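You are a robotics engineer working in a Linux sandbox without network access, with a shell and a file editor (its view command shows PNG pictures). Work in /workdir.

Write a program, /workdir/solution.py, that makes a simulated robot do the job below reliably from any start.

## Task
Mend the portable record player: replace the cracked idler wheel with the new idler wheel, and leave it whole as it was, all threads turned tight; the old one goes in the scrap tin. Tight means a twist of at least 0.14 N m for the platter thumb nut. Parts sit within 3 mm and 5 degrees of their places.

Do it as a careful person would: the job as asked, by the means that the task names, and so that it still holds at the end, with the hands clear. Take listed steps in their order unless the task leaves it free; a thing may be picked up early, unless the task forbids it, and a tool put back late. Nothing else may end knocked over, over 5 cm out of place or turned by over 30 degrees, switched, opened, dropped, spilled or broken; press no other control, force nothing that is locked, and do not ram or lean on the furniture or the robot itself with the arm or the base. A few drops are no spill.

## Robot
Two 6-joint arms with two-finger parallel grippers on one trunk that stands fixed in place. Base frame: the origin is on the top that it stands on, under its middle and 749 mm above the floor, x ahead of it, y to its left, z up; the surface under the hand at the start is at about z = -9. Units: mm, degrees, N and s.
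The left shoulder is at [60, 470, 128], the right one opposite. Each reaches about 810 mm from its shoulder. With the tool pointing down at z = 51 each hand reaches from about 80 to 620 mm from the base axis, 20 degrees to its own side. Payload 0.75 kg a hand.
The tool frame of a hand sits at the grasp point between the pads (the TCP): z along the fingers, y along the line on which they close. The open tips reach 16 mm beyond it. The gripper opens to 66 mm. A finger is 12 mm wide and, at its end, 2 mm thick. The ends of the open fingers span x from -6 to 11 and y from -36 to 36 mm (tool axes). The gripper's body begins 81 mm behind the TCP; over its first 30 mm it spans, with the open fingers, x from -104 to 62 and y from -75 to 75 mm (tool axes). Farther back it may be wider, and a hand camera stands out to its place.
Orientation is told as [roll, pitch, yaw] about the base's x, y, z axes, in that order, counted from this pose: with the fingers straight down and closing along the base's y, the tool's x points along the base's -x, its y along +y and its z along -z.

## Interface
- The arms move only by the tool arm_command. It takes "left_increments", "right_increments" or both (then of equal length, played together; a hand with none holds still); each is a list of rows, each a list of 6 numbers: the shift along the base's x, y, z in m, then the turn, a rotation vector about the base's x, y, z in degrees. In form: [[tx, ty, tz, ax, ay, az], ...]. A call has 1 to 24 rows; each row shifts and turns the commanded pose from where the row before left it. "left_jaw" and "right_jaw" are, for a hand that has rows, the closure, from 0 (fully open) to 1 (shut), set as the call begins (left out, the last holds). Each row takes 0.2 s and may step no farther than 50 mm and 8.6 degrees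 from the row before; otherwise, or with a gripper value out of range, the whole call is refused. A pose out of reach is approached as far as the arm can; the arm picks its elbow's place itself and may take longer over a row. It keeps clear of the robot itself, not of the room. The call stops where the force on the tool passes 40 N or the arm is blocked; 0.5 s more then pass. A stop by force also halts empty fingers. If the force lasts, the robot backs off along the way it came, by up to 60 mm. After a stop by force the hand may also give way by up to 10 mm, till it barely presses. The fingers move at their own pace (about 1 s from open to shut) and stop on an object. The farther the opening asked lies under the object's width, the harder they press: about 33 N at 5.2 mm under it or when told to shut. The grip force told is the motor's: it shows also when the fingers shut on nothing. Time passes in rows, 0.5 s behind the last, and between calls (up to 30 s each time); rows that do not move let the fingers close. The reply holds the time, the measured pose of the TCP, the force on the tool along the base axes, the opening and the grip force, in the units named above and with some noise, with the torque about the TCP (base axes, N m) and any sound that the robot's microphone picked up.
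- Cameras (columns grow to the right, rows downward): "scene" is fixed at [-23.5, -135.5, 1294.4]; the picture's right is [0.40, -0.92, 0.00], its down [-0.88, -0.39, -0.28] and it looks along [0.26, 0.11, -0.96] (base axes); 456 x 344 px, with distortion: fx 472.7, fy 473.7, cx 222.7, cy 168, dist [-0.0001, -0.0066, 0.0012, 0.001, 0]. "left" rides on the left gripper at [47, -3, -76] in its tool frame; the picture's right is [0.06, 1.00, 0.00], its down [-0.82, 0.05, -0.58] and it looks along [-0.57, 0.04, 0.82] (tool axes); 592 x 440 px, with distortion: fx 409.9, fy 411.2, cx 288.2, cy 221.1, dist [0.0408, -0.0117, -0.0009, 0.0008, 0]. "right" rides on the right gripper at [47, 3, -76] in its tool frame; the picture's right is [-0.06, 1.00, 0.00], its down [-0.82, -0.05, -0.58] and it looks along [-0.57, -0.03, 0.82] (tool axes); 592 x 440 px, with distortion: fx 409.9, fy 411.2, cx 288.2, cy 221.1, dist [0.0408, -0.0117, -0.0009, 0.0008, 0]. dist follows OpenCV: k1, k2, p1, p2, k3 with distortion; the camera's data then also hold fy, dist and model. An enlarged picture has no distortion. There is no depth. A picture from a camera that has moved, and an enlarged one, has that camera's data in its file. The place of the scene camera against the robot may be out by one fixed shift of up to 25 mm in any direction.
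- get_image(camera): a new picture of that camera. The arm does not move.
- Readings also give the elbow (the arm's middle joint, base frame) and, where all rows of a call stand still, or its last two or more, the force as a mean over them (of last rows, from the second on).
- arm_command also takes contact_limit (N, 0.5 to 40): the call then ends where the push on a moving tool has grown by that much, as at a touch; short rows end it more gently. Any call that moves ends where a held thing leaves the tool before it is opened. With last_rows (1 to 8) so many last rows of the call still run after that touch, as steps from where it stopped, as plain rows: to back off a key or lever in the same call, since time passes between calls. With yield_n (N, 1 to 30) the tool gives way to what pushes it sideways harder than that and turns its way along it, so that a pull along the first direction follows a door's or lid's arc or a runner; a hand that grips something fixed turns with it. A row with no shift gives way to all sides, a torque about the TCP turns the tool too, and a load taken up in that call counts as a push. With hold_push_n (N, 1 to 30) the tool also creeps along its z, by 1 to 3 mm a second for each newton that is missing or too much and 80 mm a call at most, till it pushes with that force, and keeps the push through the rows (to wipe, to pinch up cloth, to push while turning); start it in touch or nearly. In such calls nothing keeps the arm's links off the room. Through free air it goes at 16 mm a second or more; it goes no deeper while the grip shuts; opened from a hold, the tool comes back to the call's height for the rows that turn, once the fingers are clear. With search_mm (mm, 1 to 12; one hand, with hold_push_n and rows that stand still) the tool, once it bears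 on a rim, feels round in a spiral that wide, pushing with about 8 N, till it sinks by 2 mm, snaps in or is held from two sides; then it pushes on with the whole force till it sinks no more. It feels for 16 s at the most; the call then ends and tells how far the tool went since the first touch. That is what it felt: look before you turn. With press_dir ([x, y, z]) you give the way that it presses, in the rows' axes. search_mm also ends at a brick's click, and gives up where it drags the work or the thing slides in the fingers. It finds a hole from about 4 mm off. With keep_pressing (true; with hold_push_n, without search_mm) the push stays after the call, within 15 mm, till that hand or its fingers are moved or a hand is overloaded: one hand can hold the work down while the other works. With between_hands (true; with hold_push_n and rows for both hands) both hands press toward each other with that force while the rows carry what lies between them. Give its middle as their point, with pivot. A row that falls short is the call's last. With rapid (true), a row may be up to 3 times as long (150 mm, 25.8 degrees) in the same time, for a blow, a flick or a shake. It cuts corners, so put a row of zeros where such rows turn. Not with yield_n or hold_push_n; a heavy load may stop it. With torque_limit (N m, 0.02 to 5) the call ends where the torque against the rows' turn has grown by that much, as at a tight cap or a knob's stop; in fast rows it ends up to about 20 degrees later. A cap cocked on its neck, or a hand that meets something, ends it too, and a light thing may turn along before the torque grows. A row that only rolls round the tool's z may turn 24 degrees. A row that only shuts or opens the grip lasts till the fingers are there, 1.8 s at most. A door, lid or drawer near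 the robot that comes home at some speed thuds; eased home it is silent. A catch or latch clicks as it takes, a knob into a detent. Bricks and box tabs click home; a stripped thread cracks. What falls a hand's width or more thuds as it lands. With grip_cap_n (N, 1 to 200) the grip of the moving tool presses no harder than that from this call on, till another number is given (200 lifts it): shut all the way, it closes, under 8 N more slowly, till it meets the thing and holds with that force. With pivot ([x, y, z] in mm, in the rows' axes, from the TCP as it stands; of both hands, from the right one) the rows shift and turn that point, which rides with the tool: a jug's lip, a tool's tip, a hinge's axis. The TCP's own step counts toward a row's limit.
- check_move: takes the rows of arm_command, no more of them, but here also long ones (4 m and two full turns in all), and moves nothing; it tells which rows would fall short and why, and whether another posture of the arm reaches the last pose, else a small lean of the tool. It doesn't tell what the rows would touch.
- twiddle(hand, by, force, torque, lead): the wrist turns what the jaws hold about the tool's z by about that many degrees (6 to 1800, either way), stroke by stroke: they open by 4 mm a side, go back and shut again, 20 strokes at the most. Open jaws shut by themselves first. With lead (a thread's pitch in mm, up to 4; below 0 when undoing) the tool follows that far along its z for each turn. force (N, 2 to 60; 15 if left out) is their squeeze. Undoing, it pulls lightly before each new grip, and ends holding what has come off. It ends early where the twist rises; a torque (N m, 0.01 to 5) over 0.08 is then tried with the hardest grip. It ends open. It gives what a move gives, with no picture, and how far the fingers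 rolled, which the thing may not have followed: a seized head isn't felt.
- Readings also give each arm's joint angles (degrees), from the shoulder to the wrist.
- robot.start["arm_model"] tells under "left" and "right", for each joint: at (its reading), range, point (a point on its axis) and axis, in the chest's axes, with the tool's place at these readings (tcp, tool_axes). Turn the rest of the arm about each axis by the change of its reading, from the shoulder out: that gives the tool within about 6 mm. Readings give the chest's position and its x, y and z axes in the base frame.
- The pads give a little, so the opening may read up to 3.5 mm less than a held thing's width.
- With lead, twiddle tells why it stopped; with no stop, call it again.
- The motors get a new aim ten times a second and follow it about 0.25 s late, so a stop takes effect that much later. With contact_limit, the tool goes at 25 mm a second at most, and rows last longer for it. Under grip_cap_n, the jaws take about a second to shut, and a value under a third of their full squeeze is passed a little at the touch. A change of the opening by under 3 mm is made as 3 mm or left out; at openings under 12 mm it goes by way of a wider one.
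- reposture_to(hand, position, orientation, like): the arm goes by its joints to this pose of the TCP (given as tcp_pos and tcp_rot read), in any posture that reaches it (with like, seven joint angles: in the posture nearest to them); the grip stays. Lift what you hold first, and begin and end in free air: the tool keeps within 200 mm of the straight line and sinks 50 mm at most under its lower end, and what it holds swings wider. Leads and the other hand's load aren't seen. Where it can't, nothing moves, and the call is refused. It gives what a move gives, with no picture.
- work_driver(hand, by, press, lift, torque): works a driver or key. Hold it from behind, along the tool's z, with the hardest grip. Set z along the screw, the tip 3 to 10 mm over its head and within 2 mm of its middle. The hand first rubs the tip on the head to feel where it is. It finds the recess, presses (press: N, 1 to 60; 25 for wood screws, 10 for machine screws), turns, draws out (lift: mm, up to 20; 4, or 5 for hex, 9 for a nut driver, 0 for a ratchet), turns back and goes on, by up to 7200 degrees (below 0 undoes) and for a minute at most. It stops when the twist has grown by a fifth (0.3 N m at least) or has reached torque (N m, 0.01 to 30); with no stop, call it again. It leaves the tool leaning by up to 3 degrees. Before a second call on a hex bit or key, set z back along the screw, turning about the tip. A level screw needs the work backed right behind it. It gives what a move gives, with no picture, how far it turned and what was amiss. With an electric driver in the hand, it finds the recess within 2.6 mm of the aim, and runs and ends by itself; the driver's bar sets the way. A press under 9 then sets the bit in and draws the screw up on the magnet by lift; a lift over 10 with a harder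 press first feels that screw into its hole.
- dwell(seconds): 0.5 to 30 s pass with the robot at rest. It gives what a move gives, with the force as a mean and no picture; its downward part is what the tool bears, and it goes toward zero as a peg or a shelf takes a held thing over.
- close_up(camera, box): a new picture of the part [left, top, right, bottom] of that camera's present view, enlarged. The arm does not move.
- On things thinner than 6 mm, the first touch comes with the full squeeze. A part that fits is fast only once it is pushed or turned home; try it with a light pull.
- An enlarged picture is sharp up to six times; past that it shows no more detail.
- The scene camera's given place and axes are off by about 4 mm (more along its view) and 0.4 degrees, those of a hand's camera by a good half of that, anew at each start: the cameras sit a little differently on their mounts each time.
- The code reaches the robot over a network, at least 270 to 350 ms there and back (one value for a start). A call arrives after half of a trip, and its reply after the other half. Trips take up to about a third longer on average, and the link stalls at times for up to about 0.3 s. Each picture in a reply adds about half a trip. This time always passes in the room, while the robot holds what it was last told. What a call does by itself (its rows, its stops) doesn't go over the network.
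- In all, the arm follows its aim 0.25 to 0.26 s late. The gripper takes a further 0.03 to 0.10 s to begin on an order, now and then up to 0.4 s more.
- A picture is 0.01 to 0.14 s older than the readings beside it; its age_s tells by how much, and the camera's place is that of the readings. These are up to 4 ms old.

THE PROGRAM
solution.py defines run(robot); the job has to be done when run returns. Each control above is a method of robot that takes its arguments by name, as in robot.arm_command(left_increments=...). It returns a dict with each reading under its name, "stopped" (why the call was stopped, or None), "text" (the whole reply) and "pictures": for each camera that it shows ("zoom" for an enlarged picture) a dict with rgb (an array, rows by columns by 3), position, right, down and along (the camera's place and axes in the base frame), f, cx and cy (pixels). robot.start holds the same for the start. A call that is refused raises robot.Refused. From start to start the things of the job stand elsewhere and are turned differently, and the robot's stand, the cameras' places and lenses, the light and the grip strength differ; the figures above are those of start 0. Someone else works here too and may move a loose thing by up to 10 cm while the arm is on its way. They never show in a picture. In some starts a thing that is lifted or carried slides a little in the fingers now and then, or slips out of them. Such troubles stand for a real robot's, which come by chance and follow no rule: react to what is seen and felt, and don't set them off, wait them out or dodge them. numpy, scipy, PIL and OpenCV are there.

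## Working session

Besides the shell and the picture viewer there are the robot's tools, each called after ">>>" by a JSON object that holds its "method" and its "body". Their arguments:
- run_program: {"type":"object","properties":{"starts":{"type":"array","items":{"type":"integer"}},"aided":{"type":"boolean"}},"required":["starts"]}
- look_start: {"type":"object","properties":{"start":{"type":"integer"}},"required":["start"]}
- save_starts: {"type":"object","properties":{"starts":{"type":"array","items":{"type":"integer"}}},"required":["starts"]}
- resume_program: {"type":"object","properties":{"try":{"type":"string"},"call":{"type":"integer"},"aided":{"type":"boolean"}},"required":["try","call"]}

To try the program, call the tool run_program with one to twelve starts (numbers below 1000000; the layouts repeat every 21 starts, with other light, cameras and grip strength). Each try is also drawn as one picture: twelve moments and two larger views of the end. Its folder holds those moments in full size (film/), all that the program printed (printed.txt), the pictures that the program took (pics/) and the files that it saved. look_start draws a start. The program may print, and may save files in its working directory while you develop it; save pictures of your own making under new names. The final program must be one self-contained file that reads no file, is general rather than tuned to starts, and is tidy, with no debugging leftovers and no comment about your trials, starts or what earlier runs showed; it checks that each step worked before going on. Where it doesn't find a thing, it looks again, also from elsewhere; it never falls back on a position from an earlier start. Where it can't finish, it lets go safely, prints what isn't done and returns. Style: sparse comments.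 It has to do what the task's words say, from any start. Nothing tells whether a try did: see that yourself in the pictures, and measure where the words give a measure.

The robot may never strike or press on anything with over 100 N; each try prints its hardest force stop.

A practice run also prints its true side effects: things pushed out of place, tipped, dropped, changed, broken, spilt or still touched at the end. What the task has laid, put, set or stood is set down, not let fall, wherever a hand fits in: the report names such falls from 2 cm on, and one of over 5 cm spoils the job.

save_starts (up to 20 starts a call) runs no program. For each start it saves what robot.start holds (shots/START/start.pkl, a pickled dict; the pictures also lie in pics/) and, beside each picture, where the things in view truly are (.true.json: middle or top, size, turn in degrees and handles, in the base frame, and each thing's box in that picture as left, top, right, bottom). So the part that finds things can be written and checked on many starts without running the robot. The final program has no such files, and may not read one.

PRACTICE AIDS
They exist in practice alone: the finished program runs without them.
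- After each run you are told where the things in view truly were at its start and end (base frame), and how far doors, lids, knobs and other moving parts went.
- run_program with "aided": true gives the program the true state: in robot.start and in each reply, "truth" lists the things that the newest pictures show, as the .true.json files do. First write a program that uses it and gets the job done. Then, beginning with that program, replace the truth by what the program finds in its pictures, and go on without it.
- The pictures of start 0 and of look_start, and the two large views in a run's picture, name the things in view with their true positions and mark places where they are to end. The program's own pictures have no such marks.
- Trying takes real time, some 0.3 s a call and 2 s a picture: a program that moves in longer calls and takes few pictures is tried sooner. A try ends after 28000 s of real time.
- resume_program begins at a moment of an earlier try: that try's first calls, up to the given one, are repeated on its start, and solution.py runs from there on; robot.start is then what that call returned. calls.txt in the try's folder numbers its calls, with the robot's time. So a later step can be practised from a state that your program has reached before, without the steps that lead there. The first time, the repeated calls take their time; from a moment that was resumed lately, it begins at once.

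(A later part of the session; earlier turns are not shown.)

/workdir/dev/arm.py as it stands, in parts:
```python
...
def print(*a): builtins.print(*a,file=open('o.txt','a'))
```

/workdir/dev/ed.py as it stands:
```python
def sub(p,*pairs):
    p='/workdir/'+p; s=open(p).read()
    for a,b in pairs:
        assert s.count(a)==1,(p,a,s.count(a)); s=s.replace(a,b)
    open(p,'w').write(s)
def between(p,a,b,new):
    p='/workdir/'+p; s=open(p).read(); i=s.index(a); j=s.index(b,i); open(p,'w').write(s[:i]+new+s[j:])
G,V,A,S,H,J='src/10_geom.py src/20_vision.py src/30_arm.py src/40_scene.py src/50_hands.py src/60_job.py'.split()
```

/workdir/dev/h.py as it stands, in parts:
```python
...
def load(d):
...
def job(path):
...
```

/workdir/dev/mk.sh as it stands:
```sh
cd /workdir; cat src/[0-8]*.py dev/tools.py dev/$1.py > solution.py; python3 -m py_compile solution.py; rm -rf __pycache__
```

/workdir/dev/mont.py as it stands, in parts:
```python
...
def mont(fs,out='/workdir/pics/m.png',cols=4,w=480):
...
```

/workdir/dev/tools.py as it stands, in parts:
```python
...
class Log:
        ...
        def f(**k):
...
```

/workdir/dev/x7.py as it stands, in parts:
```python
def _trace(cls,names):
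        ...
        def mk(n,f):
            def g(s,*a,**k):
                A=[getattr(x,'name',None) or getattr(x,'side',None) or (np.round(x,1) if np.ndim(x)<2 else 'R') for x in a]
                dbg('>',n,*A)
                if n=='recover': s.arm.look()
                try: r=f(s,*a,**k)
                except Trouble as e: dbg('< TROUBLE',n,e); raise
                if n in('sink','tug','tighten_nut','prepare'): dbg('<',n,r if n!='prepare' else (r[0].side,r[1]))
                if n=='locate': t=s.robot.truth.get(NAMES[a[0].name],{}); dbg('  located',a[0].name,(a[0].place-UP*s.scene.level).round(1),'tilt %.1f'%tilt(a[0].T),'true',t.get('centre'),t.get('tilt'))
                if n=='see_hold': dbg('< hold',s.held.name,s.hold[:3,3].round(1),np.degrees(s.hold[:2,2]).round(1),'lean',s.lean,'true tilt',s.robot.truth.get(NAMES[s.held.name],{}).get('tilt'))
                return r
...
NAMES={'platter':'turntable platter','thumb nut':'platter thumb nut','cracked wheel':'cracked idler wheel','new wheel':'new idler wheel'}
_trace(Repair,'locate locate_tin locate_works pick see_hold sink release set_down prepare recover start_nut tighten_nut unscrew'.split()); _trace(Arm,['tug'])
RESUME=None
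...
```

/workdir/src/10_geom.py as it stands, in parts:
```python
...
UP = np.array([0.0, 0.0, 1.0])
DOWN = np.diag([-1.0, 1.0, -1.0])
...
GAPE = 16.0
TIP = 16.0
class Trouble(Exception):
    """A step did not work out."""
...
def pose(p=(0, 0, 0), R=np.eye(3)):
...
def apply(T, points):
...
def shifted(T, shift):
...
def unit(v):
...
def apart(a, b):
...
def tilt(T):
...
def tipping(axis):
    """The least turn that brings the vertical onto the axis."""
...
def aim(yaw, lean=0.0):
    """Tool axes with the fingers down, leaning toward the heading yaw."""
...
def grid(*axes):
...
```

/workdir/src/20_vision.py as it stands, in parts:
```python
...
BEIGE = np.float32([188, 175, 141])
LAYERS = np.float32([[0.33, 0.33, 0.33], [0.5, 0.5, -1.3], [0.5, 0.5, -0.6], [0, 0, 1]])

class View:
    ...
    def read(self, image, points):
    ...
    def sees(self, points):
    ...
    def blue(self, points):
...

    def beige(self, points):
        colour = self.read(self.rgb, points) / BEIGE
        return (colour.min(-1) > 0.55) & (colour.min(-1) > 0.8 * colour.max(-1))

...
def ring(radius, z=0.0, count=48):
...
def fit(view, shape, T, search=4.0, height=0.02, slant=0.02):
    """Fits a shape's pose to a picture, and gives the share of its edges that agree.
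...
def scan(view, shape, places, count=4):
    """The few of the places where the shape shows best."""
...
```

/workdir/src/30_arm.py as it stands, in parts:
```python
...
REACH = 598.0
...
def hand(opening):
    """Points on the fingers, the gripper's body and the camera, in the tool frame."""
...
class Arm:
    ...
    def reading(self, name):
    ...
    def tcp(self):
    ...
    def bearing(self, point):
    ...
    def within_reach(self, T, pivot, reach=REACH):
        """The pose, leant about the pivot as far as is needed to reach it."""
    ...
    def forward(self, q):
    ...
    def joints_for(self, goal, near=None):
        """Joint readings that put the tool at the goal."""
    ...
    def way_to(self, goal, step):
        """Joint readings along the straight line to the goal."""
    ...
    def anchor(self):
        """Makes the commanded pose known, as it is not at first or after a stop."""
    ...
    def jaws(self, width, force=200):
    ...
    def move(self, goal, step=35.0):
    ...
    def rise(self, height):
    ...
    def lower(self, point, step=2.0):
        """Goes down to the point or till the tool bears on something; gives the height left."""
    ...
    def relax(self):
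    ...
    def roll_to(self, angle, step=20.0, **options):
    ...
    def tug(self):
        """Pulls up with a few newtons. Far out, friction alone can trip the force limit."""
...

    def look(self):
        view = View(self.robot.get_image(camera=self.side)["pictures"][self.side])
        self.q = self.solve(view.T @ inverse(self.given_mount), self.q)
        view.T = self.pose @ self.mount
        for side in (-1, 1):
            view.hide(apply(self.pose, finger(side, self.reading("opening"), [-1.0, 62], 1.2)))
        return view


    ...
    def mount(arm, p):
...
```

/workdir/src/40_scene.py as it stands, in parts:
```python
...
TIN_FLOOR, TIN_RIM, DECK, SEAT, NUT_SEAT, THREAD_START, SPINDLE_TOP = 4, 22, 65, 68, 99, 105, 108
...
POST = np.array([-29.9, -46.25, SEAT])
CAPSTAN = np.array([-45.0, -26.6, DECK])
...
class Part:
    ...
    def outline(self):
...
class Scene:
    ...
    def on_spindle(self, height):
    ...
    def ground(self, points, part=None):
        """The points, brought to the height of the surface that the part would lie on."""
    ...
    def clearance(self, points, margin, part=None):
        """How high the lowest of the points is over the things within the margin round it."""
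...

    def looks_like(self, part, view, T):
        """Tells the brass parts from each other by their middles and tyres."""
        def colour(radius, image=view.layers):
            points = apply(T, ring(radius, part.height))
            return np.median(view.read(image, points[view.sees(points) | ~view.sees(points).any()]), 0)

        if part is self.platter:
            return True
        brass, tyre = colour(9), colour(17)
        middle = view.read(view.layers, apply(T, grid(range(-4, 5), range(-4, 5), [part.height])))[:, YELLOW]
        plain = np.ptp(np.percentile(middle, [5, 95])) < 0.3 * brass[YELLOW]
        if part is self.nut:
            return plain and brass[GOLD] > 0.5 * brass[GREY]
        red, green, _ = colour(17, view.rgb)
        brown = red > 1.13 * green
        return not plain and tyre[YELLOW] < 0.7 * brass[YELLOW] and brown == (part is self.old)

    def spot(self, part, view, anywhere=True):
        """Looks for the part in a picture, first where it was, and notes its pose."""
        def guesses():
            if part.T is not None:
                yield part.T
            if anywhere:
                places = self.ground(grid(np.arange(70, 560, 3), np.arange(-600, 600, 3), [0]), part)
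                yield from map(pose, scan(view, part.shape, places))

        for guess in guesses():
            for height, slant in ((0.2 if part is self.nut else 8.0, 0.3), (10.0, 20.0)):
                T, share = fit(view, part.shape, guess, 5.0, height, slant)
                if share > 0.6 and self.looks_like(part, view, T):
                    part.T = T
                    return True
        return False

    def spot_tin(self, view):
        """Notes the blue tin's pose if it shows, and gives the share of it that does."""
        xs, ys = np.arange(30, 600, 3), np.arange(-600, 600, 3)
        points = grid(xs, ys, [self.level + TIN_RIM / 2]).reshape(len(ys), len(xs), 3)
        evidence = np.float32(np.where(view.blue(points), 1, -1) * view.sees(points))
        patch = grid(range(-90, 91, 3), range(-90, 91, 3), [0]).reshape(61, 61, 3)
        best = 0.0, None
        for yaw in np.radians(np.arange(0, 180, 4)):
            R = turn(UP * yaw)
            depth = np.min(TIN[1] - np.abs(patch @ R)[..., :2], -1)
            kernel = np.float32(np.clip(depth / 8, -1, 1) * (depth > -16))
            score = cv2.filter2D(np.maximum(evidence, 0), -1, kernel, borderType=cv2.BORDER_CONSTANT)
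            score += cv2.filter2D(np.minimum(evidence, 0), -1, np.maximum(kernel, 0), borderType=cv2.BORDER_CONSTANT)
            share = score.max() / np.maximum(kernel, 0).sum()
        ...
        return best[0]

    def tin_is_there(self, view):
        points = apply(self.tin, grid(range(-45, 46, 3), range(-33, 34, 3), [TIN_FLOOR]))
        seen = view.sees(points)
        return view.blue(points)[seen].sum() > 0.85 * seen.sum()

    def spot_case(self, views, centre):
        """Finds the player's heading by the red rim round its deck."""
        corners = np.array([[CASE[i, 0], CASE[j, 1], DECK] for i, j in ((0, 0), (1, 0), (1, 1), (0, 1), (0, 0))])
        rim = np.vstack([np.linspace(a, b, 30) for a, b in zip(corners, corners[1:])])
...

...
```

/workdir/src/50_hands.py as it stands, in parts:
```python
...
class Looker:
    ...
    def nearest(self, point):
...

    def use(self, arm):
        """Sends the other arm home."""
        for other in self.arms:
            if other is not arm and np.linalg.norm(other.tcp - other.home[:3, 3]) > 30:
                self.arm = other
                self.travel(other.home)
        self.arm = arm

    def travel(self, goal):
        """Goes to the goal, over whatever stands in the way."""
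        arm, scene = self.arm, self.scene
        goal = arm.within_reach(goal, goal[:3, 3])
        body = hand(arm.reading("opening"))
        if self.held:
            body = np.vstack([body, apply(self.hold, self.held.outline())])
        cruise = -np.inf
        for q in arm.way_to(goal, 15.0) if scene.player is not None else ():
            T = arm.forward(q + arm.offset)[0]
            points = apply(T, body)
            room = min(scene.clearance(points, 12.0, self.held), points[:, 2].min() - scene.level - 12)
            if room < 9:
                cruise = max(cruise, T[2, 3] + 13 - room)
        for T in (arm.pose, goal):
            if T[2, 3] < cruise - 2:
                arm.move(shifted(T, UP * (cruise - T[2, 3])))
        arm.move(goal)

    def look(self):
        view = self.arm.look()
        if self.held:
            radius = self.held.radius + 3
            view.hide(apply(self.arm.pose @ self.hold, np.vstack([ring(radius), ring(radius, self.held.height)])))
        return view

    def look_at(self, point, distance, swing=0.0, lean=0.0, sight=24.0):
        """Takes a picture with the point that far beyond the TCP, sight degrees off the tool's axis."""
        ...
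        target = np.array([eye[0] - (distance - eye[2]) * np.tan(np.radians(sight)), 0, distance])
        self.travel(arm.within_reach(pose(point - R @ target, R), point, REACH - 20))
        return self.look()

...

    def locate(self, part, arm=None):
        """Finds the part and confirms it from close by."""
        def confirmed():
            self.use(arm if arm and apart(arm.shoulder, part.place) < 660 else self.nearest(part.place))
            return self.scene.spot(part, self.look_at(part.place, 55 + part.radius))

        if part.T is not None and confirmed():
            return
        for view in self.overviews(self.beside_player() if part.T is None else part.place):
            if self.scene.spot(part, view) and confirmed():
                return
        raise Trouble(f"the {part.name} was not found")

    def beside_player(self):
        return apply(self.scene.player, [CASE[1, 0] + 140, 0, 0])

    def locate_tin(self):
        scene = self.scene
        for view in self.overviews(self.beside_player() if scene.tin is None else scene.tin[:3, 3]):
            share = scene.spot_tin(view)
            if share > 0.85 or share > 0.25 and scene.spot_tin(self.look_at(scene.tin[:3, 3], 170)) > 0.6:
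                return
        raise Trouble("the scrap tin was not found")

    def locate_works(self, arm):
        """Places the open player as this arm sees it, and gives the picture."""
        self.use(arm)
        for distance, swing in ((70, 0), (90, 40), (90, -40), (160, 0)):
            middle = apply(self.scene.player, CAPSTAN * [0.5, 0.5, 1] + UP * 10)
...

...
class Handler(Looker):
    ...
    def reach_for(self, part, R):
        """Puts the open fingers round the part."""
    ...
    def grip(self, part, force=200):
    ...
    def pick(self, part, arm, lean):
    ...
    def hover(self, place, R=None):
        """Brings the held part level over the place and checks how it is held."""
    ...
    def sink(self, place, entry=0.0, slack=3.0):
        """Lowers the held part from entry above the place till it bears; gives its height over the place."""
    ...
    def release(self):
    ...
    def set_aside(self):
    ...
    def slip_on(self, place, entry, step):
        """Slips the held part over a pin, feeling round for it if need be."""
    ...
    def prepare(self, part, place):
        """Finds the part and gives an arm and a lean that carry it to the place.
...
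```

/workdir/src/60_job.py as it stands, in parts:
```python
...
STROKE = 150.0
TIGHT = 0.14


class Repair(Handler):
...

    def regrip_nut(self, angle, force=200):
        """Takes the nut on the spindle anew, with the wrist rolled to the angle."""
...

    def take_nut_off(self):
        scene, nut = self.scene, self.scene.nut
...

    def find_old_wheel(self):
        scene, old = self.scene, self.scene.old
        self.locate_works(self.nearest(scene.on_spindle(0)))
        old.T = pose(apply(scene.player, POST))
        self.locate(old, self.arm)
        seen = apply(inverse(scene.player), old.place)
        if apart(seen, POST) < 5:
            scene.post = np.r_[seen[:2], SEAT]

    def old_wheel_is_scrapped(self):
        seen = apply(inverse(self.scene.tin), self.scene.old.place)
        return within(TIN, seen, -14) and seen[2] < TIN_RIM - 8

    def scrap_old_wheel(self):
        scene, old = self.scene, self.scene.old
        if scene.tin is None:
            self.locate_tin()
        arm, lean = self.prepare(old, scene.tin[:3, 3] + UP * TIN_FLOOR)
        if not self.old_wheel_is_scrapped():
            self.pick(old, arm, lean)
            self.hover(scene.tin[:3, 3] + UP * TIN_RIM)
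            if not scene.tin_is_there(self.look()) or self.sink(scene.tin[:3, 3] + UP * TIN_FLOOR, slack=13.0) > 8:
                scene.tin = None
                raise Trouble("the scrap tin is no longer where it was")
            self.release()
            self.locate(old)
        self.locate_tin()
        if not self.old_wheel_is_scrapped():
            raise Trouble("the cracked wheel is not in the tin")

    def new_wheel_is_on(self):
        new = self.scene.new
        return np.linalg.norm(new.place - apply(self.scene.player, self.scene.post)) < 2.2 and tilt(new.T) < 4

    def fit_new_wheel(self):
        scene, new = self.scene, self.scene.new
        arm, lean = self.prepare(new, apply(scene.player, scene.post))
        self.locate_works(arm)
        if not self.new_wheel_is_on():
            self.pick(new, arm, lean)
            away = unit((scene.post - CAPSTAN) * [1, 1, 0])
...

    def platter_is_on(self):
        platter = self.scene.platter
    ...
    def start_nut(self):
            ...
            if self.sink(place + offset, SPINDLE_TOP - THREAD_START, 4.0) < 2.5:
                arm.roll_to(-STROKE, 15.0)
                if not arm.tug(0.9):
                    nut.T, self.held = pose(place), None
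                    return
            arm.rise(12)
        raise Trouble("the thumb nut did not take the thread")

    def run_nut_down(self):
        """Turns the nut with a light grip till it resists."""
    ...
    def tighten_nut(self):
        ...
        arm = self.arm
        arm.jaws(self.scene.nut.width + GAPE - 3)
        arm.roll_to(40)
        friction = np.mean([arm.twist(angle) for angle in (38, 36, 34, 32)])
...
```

```bash
cd /workdir && cat > dev/f3.py <<'E'
exec(open('/workdir/dev/h.py').read())
o=pickle.load(open('/tmp/f1a.pkl','rb'))+pickle.load(open('/tmp/f1b.pkl','rb'))
W=[x for x in o if 'wheel' in x['name'] and x['op']>50 and x['vis']>0.7 and x['share']>0.4]
for name in ('cracked wheel','new wheel'):
  for lo,hi in ((0,1.2),(1.2,2),(2,9)):
    X=[x for x in W if x['name']==name and lo<x['scale']<hi]
    P=lambda f: np.percentile([f(x) for x in X],[0,3,50,97,100])
    print(name,lo,len(X),'R',P(lambda x:x['tyre'][0]/x['brass'][0]),'R-1.25B',P(lambda x:(x['tyre']@[1,0,-1.25])/(x['brass']@[1,0,-1.25])),'b/r',P(lambda x:x['tyre'][2]/x['tyre'][0]),'even',P(lambda x:x['even']))
W=[x for x in W if x['scale']>2]
a=sorted([x for x in W if x['name']=='cracked wheel'],key=lambda x:x['tyre'][0]/x['brass'][0])[:4]
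b=sorted([x for x in W if x['name']=='new wheel'],key=lambda x:-x['tyre'][0]/x['brass'][0])[:4]
c=sorted([x for x in W if x['name']=='cracked wheel'],key=lambda x:x['share'])[:16:4]
d=sorted([x for x in W if x['name']=='new wheel'],key=lambda x:-x['even'])[:4]
for x in a+b+c+d: print(x['d'],x['n'],x['tyre'],x['brass'],'%.2f %.2f'%(x['share'],x['even']))
mont([x['im'] for x in a+b+c+d],cols=4,w=300)
E
python3 dev/f3.py
```

```text
cracked wheel 0 32 R [0.74 0.79 0.88 1.06 1.07] R-1.25B [0.1  0.12 0.17 0.57 0.69] b/r [0.45 0.49 0.68 0.73 0.73] even [0.09 0.09 0.23 0.63 0.73]
cracked wheel 1.2 118 R [0.52 0.54 0.62 0.82 0.96] R-1.25B [0.08 0.09 0.14 0.2  0.27] b/r [0.62 0.63 0.68 0.73 0.74] even [0.04 0.07 0.12 0.17 0.2 ]
cracked wheel 2 158 R [0.41 0.56 0.66 0.82 0.88] R-1.25B [0.06 0.08 0.14 0.22 0.26] b/r [0.59 0.62 0.67 0.74 0.75] even [0.1  0.1  0.14 0.43 0.55]
new wheel 0 34 R [0.28 0.28 0.42 0.59 0.61] R-1.25B [-0.11 -0.1  -0.02  0.08  0.13] b/r [0.66 0.72 0.82 0.96 0.97] even [0.3  0.32 0.5  0.66 0.66]
new wheel 1.2 100 R [0.18 0.19 0.24 0.3  0.31] R-1.25B [-0.38 -0.13 -0.05 -0.01  0.01] b/r [0.79 0.82 0.9  0.99 1.03] even [0.21 0.25 0.33 0.43 0.44]
new wheel 2 61 R [0.19 0.19 0.22 0.48 0.49] R-1.25B [-0.08 -0.08 -0.04  0.    0.01] b/r [0.78 0.8  0.89 1.   1.  ] even [0.2  0.23 0.36 0.55 0.73]
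021_start7 173 [87.23 72.88 57.24] [215.05 167.29  55.59] 0.90 0.24
021_start2 191 [86.58 75.94 61.92] [186.38 150.07  46.97] 0.87 0.31
021_start7 177 [92.8  77.09 60.56] [173.23 133.81  42.05] 0.89 0.27
021_start7 175 [93.53 77.88 61.33] [174.47 134.44  43.1 ] 0.88 0.30
021_start18 263 [46.78 43.85 40.17] [94.54 66.83 15.39] 0.88 0.50
021_start18 259 [46.55 43.8  40.15] [95.27 67.57 15.86] 0.86 0.51
021_start18 405 [45.23 42.13 38.32] [95.64 66.91 14.61] 0.84 0.49
021_start6 350 [37.12 35.03 32.88] [118.82  85.21  23.22] 0.85 0.41
021_start6 264 [125.78 102.22  82.51] [201.89 149.4   43.49] 0.46 0.12
021_start6 256 [124.72 101.85  81.79] [199.41 146.32  43.21] 0.48 0.11
021_start19 257 [136.78 120.4  100.54] [167.64 130.96  34.75] 0.50 0.17
021_start19 258 [134.54 118.92 100.01] [167.7  130.1   35.11] 0.51 0.18
020_start0 279 [33.11 31.84 30.11] [108.21  77.93  19.12] 0.82 0.73
021_start4 234 [39.53 40.23 37.3 ] [163.24 123.19  33.4 ] 0.79 0.59
021_start6 308 [42.28 39.94 37.58] [171.51 125.07  37.04] 0.90 0.54
021_start18 259 [46.55 43.8  40.15] [95.27 67.57 15.86] 0.86 0.51
```

View /workdir/pics/m.png

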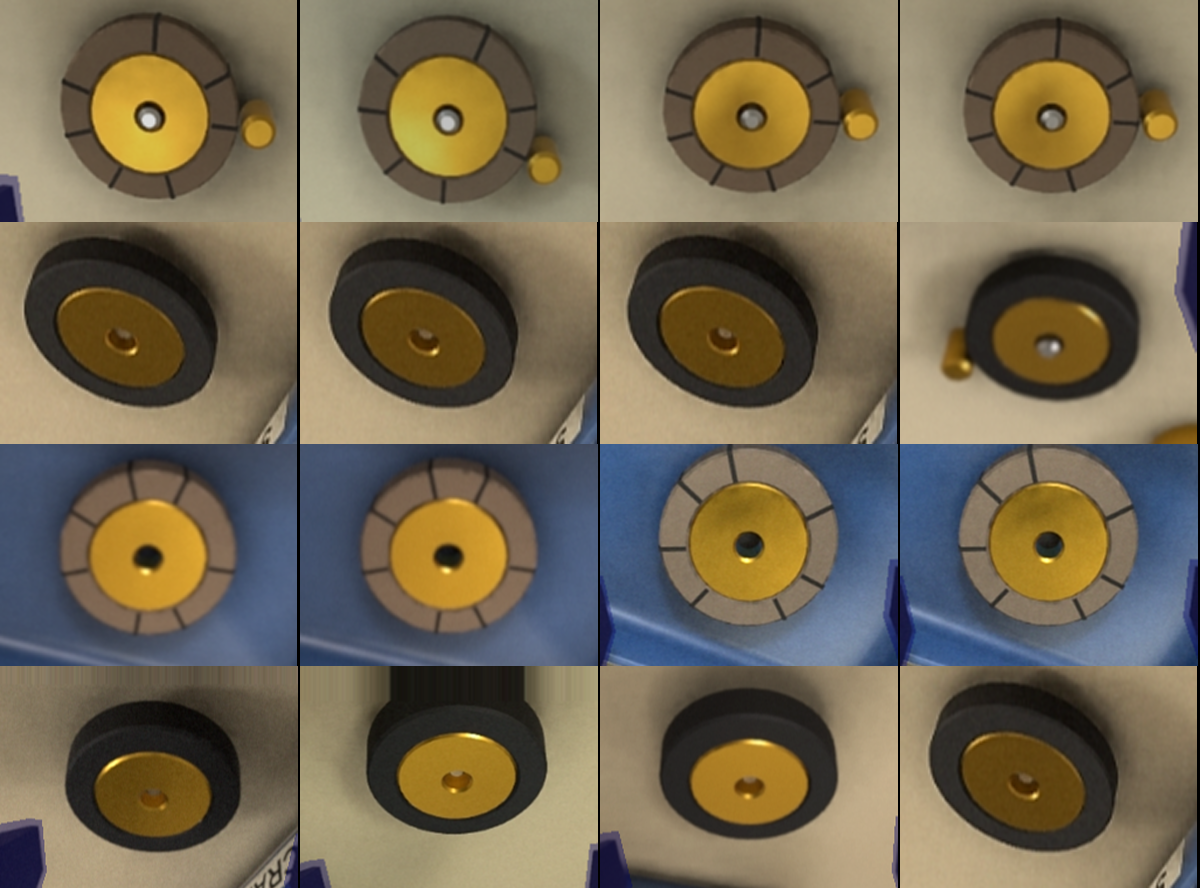

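```bash
cd /workdir && python3 - <<'E'
exec(open('/workdir/dev/ed.py').read())
sub(V,("[0.5, 0.5, -0.6], [0, 0, 1]]","[0.5, 0.5, -0.6], [-0.3, 0, 1.2]]"))
E
(python3 dev/f1.py /tmp/f1a.pkl runs/021_start1* &) ; python3 dev/f1.py /tmp/f1b.pkl runs/021_start[2-9]* runs/020_*; sleep 3; python3 dev/f2.py | cut -c1-42,116- | tail -28
python3 - <<'E'
exec(open('/workdir/dev/h.py').read())
o=pickle.load(open('/tmp/f1a.pkl','rb'))+pickle.load(open('/tmp/f1b.pkl','rb'))
W=[x for x in o if x['op']>40 and x['vis']>0.7 and x['share']>0.4]
for name in ('cracked wheel','new wheel','thumb nut'):
  for lo,hi in ((0,1.2),(1.2,2),(2,9)):
    X=[x for x in W if x['name']==name and lo<x['scale']<hi]
    P=lambda f: np.percentile([f(x) for x in X],[0,3,50,97,100])
    print(name,lo,len(X),'R',P(lambda x:x['tyre'][0]),'share',P(lambda x:x['share']),'even',P(lambda x:x['even']),'b/r',P(lambda x:x['brass'][2]/x['brass'][0]))
E
```

```text
cracked wheel
020_start0    6 share  0.83  0.88  0.95 |  dz -0.10  0.19  0.35
020_start9    5 share  0.79  0.84  0.89 |  dz -0.06  0.06  0.41
021_start1   14 share  0.62  0.79  0.88 |  dz -0.62  2.74  3.04
021_start10   5 share  0.84  0.88  0.91 |  dz -0.49 -0.24  2.07
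021_start16  16 share  0.81  0.87  0.93 |  dz -0.17  0.91  1.24
021_start18  10 share  0.66  0.88  0.91 |  dz -0.48  0.37  0.91
021_start19  11 share  0.54  0.81  0.88 |  dz -1.11 -0.59 -0.03
021_start2   25 share  0.80  0.86  0.92 |  dz -0.22  2.95  3.34
021_start3   19 share  0.79  0.86  0.91 |  dz -0.41  1.94  2.30
021_start4    5 share  0.75  0.93  0.96 |  dz -0.57 -0.22  0.72
021_start6   12 share  0.62  0.73  0.90 |  dz -0.44  1.22  1.85
021_start7   23 share  0.77  0.88  0.91 |  dz -0.29  0.92  1.27
021_start8    7 share  0.81  0.86  0.92 |  dz -0.22  0.29  0.57
new wheel
020_start0    7 share  0.81  0.95  0.98 |  dz -0.07  0.05  0.97
020_start9    6 share  0.91  0.93  0.96 |  dz -0.35 -0.08  0.10
021_start1    1 share  0.96  0.96  0.96 |  dz  1.12  1.12  1.12
021_start10   6 share  0.91  0.94  0.98 |  dz -0.36  0.06  0.37
021_start16   1 share  0.95  0.95  0.95 |  dz -0.12 -0.12 -0.12
021_start18   4 share  0.84  0.88  0.95 |  dz  0.06  2.28  2.32
021_start19   1 share  0.96  0.96  0.96 |  dz -0.97 -0.97 -0.97
021_start2    1 share  0.95  0.95  0.95 |  dz  0.50  0.50  0.50
021_start3    1 share  0.97  0.97  0.97 |  dz  0.57  0.57  0.57
021_start4   20 share  0.78  0.97  1.00 |  dz -1.03 -0.06  0.58
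021_start6   11 share  0.85  0.92  0.96 |  dz -0.19 -0.06  0.21
021_start7    1 share  0.95  0.95  0.95 |  dz  0.31  0.31  0.31
021_start8    1 share  0.96  0.96  0.96 |  dz -0.08 -0.08 -0.08
cracked wheel 0 41 R [ 66.38  67.5  128.28 147.14 148.63] share [0.4  0.41 0.61 0.72 0.73] even [0.09 0.09 0.33 0.69 0.74] b/r [0.2  0.21 0.25 0.4  0.44]
cracked wheel 1.2 118 R [103.82 126.6  137.48 146.84 151.54] share [0.57 0.64 0.82 0.93 0.94] even [0.04 0.07 0.12 0.17 0.23] b/r [0.2  0.21 0.24 0.33 0.35]
cracked wheel 2 158 R [ 83.33  87.88 128.51 141.22 142.25] share [0.54 0.62 0.86 0.93 0.96] even [0.1  0.1  0.14 0.43 0.55] b/r [0.17 0.19 0.23 0.26 0.28]
new wheel 0 34 R [36.2  37.2  42.12 57.47 59.06] share [0.65 0.8  0.96 0.99 1.  ] even [0.3  0.32 0.5  0.66 0.67] b/r [0.17 0.18 0.24 0.35 0.36]
new wheel 1.2 100 R [36.55 39.76 53.74 62.5  66.88] share [0.88 0.93 1.   1.   1.  ] even [0.21 0.25 0.33 0.42 0.44] b/r [0.2  0.22 0.28 0.71 0.77]
new wheel 2 61 R [27.31 29.16 36.36 46.73 48.49] share [0.78 0.8  0.95 1.   1.  ] even [0.2  0.23 0.36 0.55 0.73] b/r [0.15 0.17 0.22 0.26 0.28]
thumb nut 0 12 R [138.19 138.44 163.7  206.98 221.24] share [0.56 0.69 1.   1.   1.  ] even [0.94 0.95 0.97 0.99 0.99] b/r [0.22 0.23 0.26 0.3  0.31]
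thumb nut 1.2 49 R [128.18 131.63 164.68 215.11 223.82] share [0.72 0.74 0.93 1.   1.  ] even [0.94 0.94 0.98 1.   1.  ] b/r [0.21 0.22 0.25 0.52 0.59]
thumb nut 2 84 R [ 71.51  83.86 125.83 170.34 173.61] share [0.55 0.65 0.85 0.94 1.  ] even [0.68 0.73 0.88 0.97 0.98] b/r [0.16 0.18 0.22 0.26 0.28]
```

```bash
cd /workdir && python3 - <<'E'
exec(open('/workdir/dev/ed.py').read())
between(S,"    def looks_like(self","    def spot_tin(self",'''    def looks_like(self, part, view, T):
        """Tells the brass parts from each other: the nut has no bore, and the cracked tyre is brown."""
        def colour(radius):
            points = apply(T, ring(radius, part.height))
            seen = view.sees(points)
            return np.median(view.read(view.rgb, points[seen] if seen.any() else points), 0)

        if part is self.platter:
            return True
        brass, tyre = colour(9), colour(17)
        middle = view.read(view.rgb, apply(T, grid(range(-4, 5), range(-4, 5), [part.height])))
        dark, light = np.percentile(middle[:, 0], [5, 95])
        if brass[2] > 0.5 * brass[0]:
            return False
        if part is self.nut:
            return dark > 0.65 * light
        return dark < 0.8 * light and (tyre[0] - tyre[2] / 2 > 46) == (part is self.old)

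    def spot(self, part, view):
        """Looks for the part in a picture, first where it was, and notes its pose."""
        def guesses():
            if part.T is not None:
                yield part.place
            yield from scan(view, part.shape, self.ground(grid(range(70, 560, 3), range(-600, 600, 3), [0]), part))

        for guess in guesses():
            for height, slant in ((0.2 if part is self.nut else 8.0, 0.3), (10.0, 20.0)):
                T, share = fit(view, part.shape, pose(guess), 5.0, height, slant)
                stayed = part.T is not None and apart(T[:3, 3], part.place) < 8
                if share > 0.52 and stayed or share > 0.58 and self.looks_like(part, view, T):
                    part.T = T
                    return True
        return False

''')
between(S,"    def tin_is_there(self","    def spot_case(self",'''    def tin_is_there(self, view):
        return view.blue_share(apply(self.tin, grid(range(-45, 46, 3), range(-33, 34, 3), [TIN_FLOOR]))) > 0.85

    def lies_in_tin(self, part, view):
        low = part.place[2] < self.level + TIN_RIM - part.height
        return low and view.blue_share(apply(part.T, ring(part.radius + 6, part.height / 2))) > 0.7

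''')
sub(V,('''    def beige(self''','''    def blue_share(self, points):
        seen = self.sees(points)
        return self.blue(points)[seen].sum() / max(seen.sum(), 1)

    def beige(self'''))
between(H,"    def use(self","    def look(self",'''    def use(self, arm):
        """Sends the other arm home."""
        for other in self.arms:
            if other is not arm and np.linalg.norm(other.tcp - other.home[:3, 3]) > 30:
                self.arm = other
                self.travel(other.home)
        if self.arm is not arm:
            self.arm = arm
            arm.anchor()

    def room(self, T):
        """How high the hand and what it holds would be over the things at this pose."""
        if self.scene.player is None:
            return np.inf
        points = apply(T, hand(self.arm.reading("opening")))
        if self.held:
            points = np.vstack([points, apply(T @ self.hold, self.held.outline())])
        return min(self.scene.clearance(points, 12.0, self.held), points[:, 2].min() - self.scene.level - 12)

    def travel(self, goal):
        """Goes to the goal, over whatever stands in the way."""
        arm = self.arm
        goal = arm.within_reach(goal, goal[:3, 3])
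        cruise = -np.inf
        for q in arm.way_to(goal, 15.0):
            T = arm.forward(q + arm.offset)[0]
            room = self.room(T)
            if room < 9:
                cruise = max(cruise, T[2, 3] + 13 - room)
        for T in (arm.pose, goal):
            if T[2, 3] < cruise - 2:
                arm.move(shifted(T, UP * (cruise - T[2, 3])))
        arm.move(goal)

''')
sub(H,('''        self.travel(arm.within_reach(pose(point - R @ target, R), point, REACH - 20))
''','''        goal = arm.within_reach(pose(point - R @ target, R), point, REACH - 20)
        self.travel(shifted(goal, UP * max(0, 15 - self.room(goal))))
'''))
between(H,"    def locate(self","    def beside_player",'''    def locate(self, part, arm=None):
        """Finds the part and gives the picture that confirms it from close by."""
        def confirmation():
            self.use(arm if arm and apart(arm.shoulder, part.place) < 660 else self.nearest(part.place))
            view = self.look_at(part.place, 55 + part.radius)
            return self.scene.spot(part, view) and view

        view = part.T is not None and confirmation()
        overviews = self.overviews(self.beside_player() if part.T is None else part.place)
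        while not view:
            overview = next(overviews, None)
            if overview is None:
                raise Trouble(f"the {part.name} was not found")
            view = self.scene.spot(part, overview) and confirmation()
        return view

''')
between(H,"    def locate_tin(self","    def locate_works",'''    def locate_tin(self):
        scene = self.scene
        for view in self.overviews(self.beside_player() if scene.tin is None else scene.tin[:3, 3]):
            share = scene.spot_tin(view)
            if 0.25 < share < 0.85:
                self.use(self.nearest(scene.tin[:3, 3]))
                share = scene.spot_tin(self.look_at(scene.tin[:3, 3], 170))
            if share > 0.45:
                return
        raise Trouble("the scrap tin was not found")

''')
between(J,"    def regrip_nut","    def take_nut_off",'''    def loosen_grip(self):
        """Opens the fingers just off the nut, so that they cannot sink past the platter's hub."""
        self.arm.relax()
        self.arm.jaws(LOOSE)

    def regrip_nut(self, angle, force=200):
        """Takes the nut on the spindle anew, with the wrist rolled to the angle."""
        arm, nut = self.arm, self.scene.nut
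        if abs(arm.reading("opening") - LOOSE) > 3:
            self.loosen_grip()
        arm.roll_to(angle)
        point = np.r_[nut.place[:2], self.scene.level + NUT_SEAT + 5.5 + TIP]
        for _ in range(3):
            if apart(arm.tcp, point) > 1.6 or abs(arm.tcp[2] - point[2]) > 2.5:
                arm.move(pose(point + UP * 10, tipping(-arm.pose[:3, 2]).T @ arm.pose[:3, :3]), step=8.0)
                arm.lower(point + UP * 0.5, 3.0)
        self.grip(nut, force)

    def turn_nut(self, angle):
        """Turns the gripped nut till the wrist is at the angle, and tells whether it then lifts off."""
        height = self.arm.tcp[2]
        self.arm.roll_to(angle, 15.0)
        height = min(height + 1, self.arm.tcp[2])
        self.arm.tug()
        return self.arm.tcp[2] > height + 2.5

    def unscrew(self):
        nut = self.scene.nut
        self.use(self.nearest(nut.place))
        arm = self.arm
        self.reach_for(nut, aim(arm.bearing(nut.place)))
        for _ in range(16):
            self.regrip_nut(-STROKE)
            reach = arm.tcp[2] - self.scene.level - THREAD_START
            if self.turn_nut(STROKE):
                self.held, self.hold, self.lean = nut, pose(UP * reach, DOWN), 0.0
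                return arm.rise(10)
        raise Trouble("the thumb nut did not come off")

''')
between(J,"    def find_old_wheel","    def platter_is_on",'''    def find_old_wheel(self):
        scene = self.scene
        self.locate_works(self.nearest(scene.on_spindle(0)))
        scene.old.T = pose(apply(scene.player, POST))

    def lay_in_tin(self):
        scene = self.scene
        self.hover(scene.tin[:3, 3] + UP * TIN_RIM)
        if not scene.tin_is_there(self.look()) or self.sink(scene.tin[:3, 3] + UP * TIN_FLOOR, slack=13.0) > 8:
            raise Trouble("the scrap tin is no longer where it was")
        self.release()

    def scrap_old_wheel(self):
        scene, old = self.scene, self.scene.old
        self.locate_tin()
        if apart(old.place, scene.tin[:3, 3]) < 100 and scene.lies_in_tin(old, self.locate(old)):
            return
        self.pick(old, *self.prepare(old, scene.tin[:3, 3] + UP * TIN_FLOOR))
        self.lay_in_tin()
        if not scene.lies_in_tin(old, self.locate(old)):
            raise Trouble("the cracked wheel is not in the tin")

    def new_wheel_is_on(self):
        new = self.scene.new
        return np.linalg.norm(new.place - apply(self.scene.player, POST)) < 2.2 and tilt(new.T) < 4

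    def fit_new_wheel(self):
        scene, new = self.scene, self.scene.new
        arm, lean = self.prepare(new, apply(scene.player, POST))
        self.locate_works(arm)
        if not self.new_wheel_is_on():
            self.pick(new, arm, lean)
            away = unit((POST - CAPSTAN) * [1, 1, 0])
            self.slip_on(apply(scene.player, POST + 0.4 * away), 10.0, 1.1)
            self.locate(new, arm)
            self.locate_works(arm)
        if not self.new_wheel_is_on():
            raise Trouble("the new wheel does not sit on its post")

''')
sub(J,("TIGHT = 0.14\n","LOOSE = 34.0\nTIGHT = 0.14\n"),
('''                arm.roll_to(-STROKE, 15.0)
                if not arm.tug(0.9):
                    nut.T, self.held = pose(place), None
                    return
            arm.rise(12)
''','''                nut.T, self.held = pose(place), None
                if not self.turn_nut(-STROKE):
                    return
                self.held = nut
            arm.rise(10)
'''),
('''        arm.jaws(self.scene.nut.width + GAPE - 3)
        arm.roll_to(40)''','''        self.loosen_grip()
        arm.roll_to(40)'''))
sub('dev/x7.py',("tighten_nut unscrew'.split()); _trace(Arm,['tug'])","tighten_nut unscrew turn_nut'.split())"),("'sink','tug'","'sink','turn_nut'"))
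E
sh dev/mk.sh x7; grep -n 'scene.post\|anywhere' src/*.py
python3 - <<'E'
exec(open('/workdir/dev/h.py').read())
w=job('021_start18/k3')
for a in w.arms:
    worst=[]
    for place in grid([150,230, 400], range(-480, 481, 80), [0]):
        if w.nearest(place) is not a: continue
        for dist,swing,sight in ((190,-20,30),(190,60,30),(210,30,30),(210,-30,30),(75,0,24),(135,0,24)):
            R = aim(a.bearing(place) + swing, 0); eye = a.mount[:3, 3]
            target = np.array([eye[0] - (dist - eye[2]) * np.tan(np.radians(sight)), 0, dist])
            g=a.within_reach(pose(place - R @ target, R), place, REACH - 20)
            q=np.degrees(a.joints_for(g)); worst.append(np.r_[q,g[:3,3],180-tilt(g)])
    worst=np.array(worst); print(a.side,worst.min(0),worst.max(0),np.degrees(a.joints_for(a.home)),sep='\n')
E
```

```text
left
[-19.85 -15.38  46.99  -6.34  58.61 -41.97  48.25  -2.74  73.95   0.  ]
[ 90.83  45.78 143.64  13.19 118.96  80.91 388.46 543.97 232.85  41.5 ]
[  8.01 -14.18 110.7    2.35  83.73  11.02]
right
[ -26.67  -14.95   64.77   -8.71   57.44  -81.12   69.46 -578.21   74.73    0.  ]
[ 87.52  31.47 143.48  11.19 118.13  42.25 434.55 -95.28 233.55  41.5 ]
[  8.84 -13.85 110.62   2.34  82.57   8.18]
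```

```bash
cd /workdir && python3 - <<'E'
exec(open('/workdir/dev/ed.py').read())
sub(H,('''            arm.rise(12)
            return self.set_aside()
''','''            height = arm.tcp[2]
            with contextlib.suppress(Trouble):
                arm.rise(12)
            arm.relax()
            return self.set_aside() if arm.tcp[2] > height + 3 else self.release()
'''))
E
sh dev/mk.sh x7
```

```text
(no output)
```

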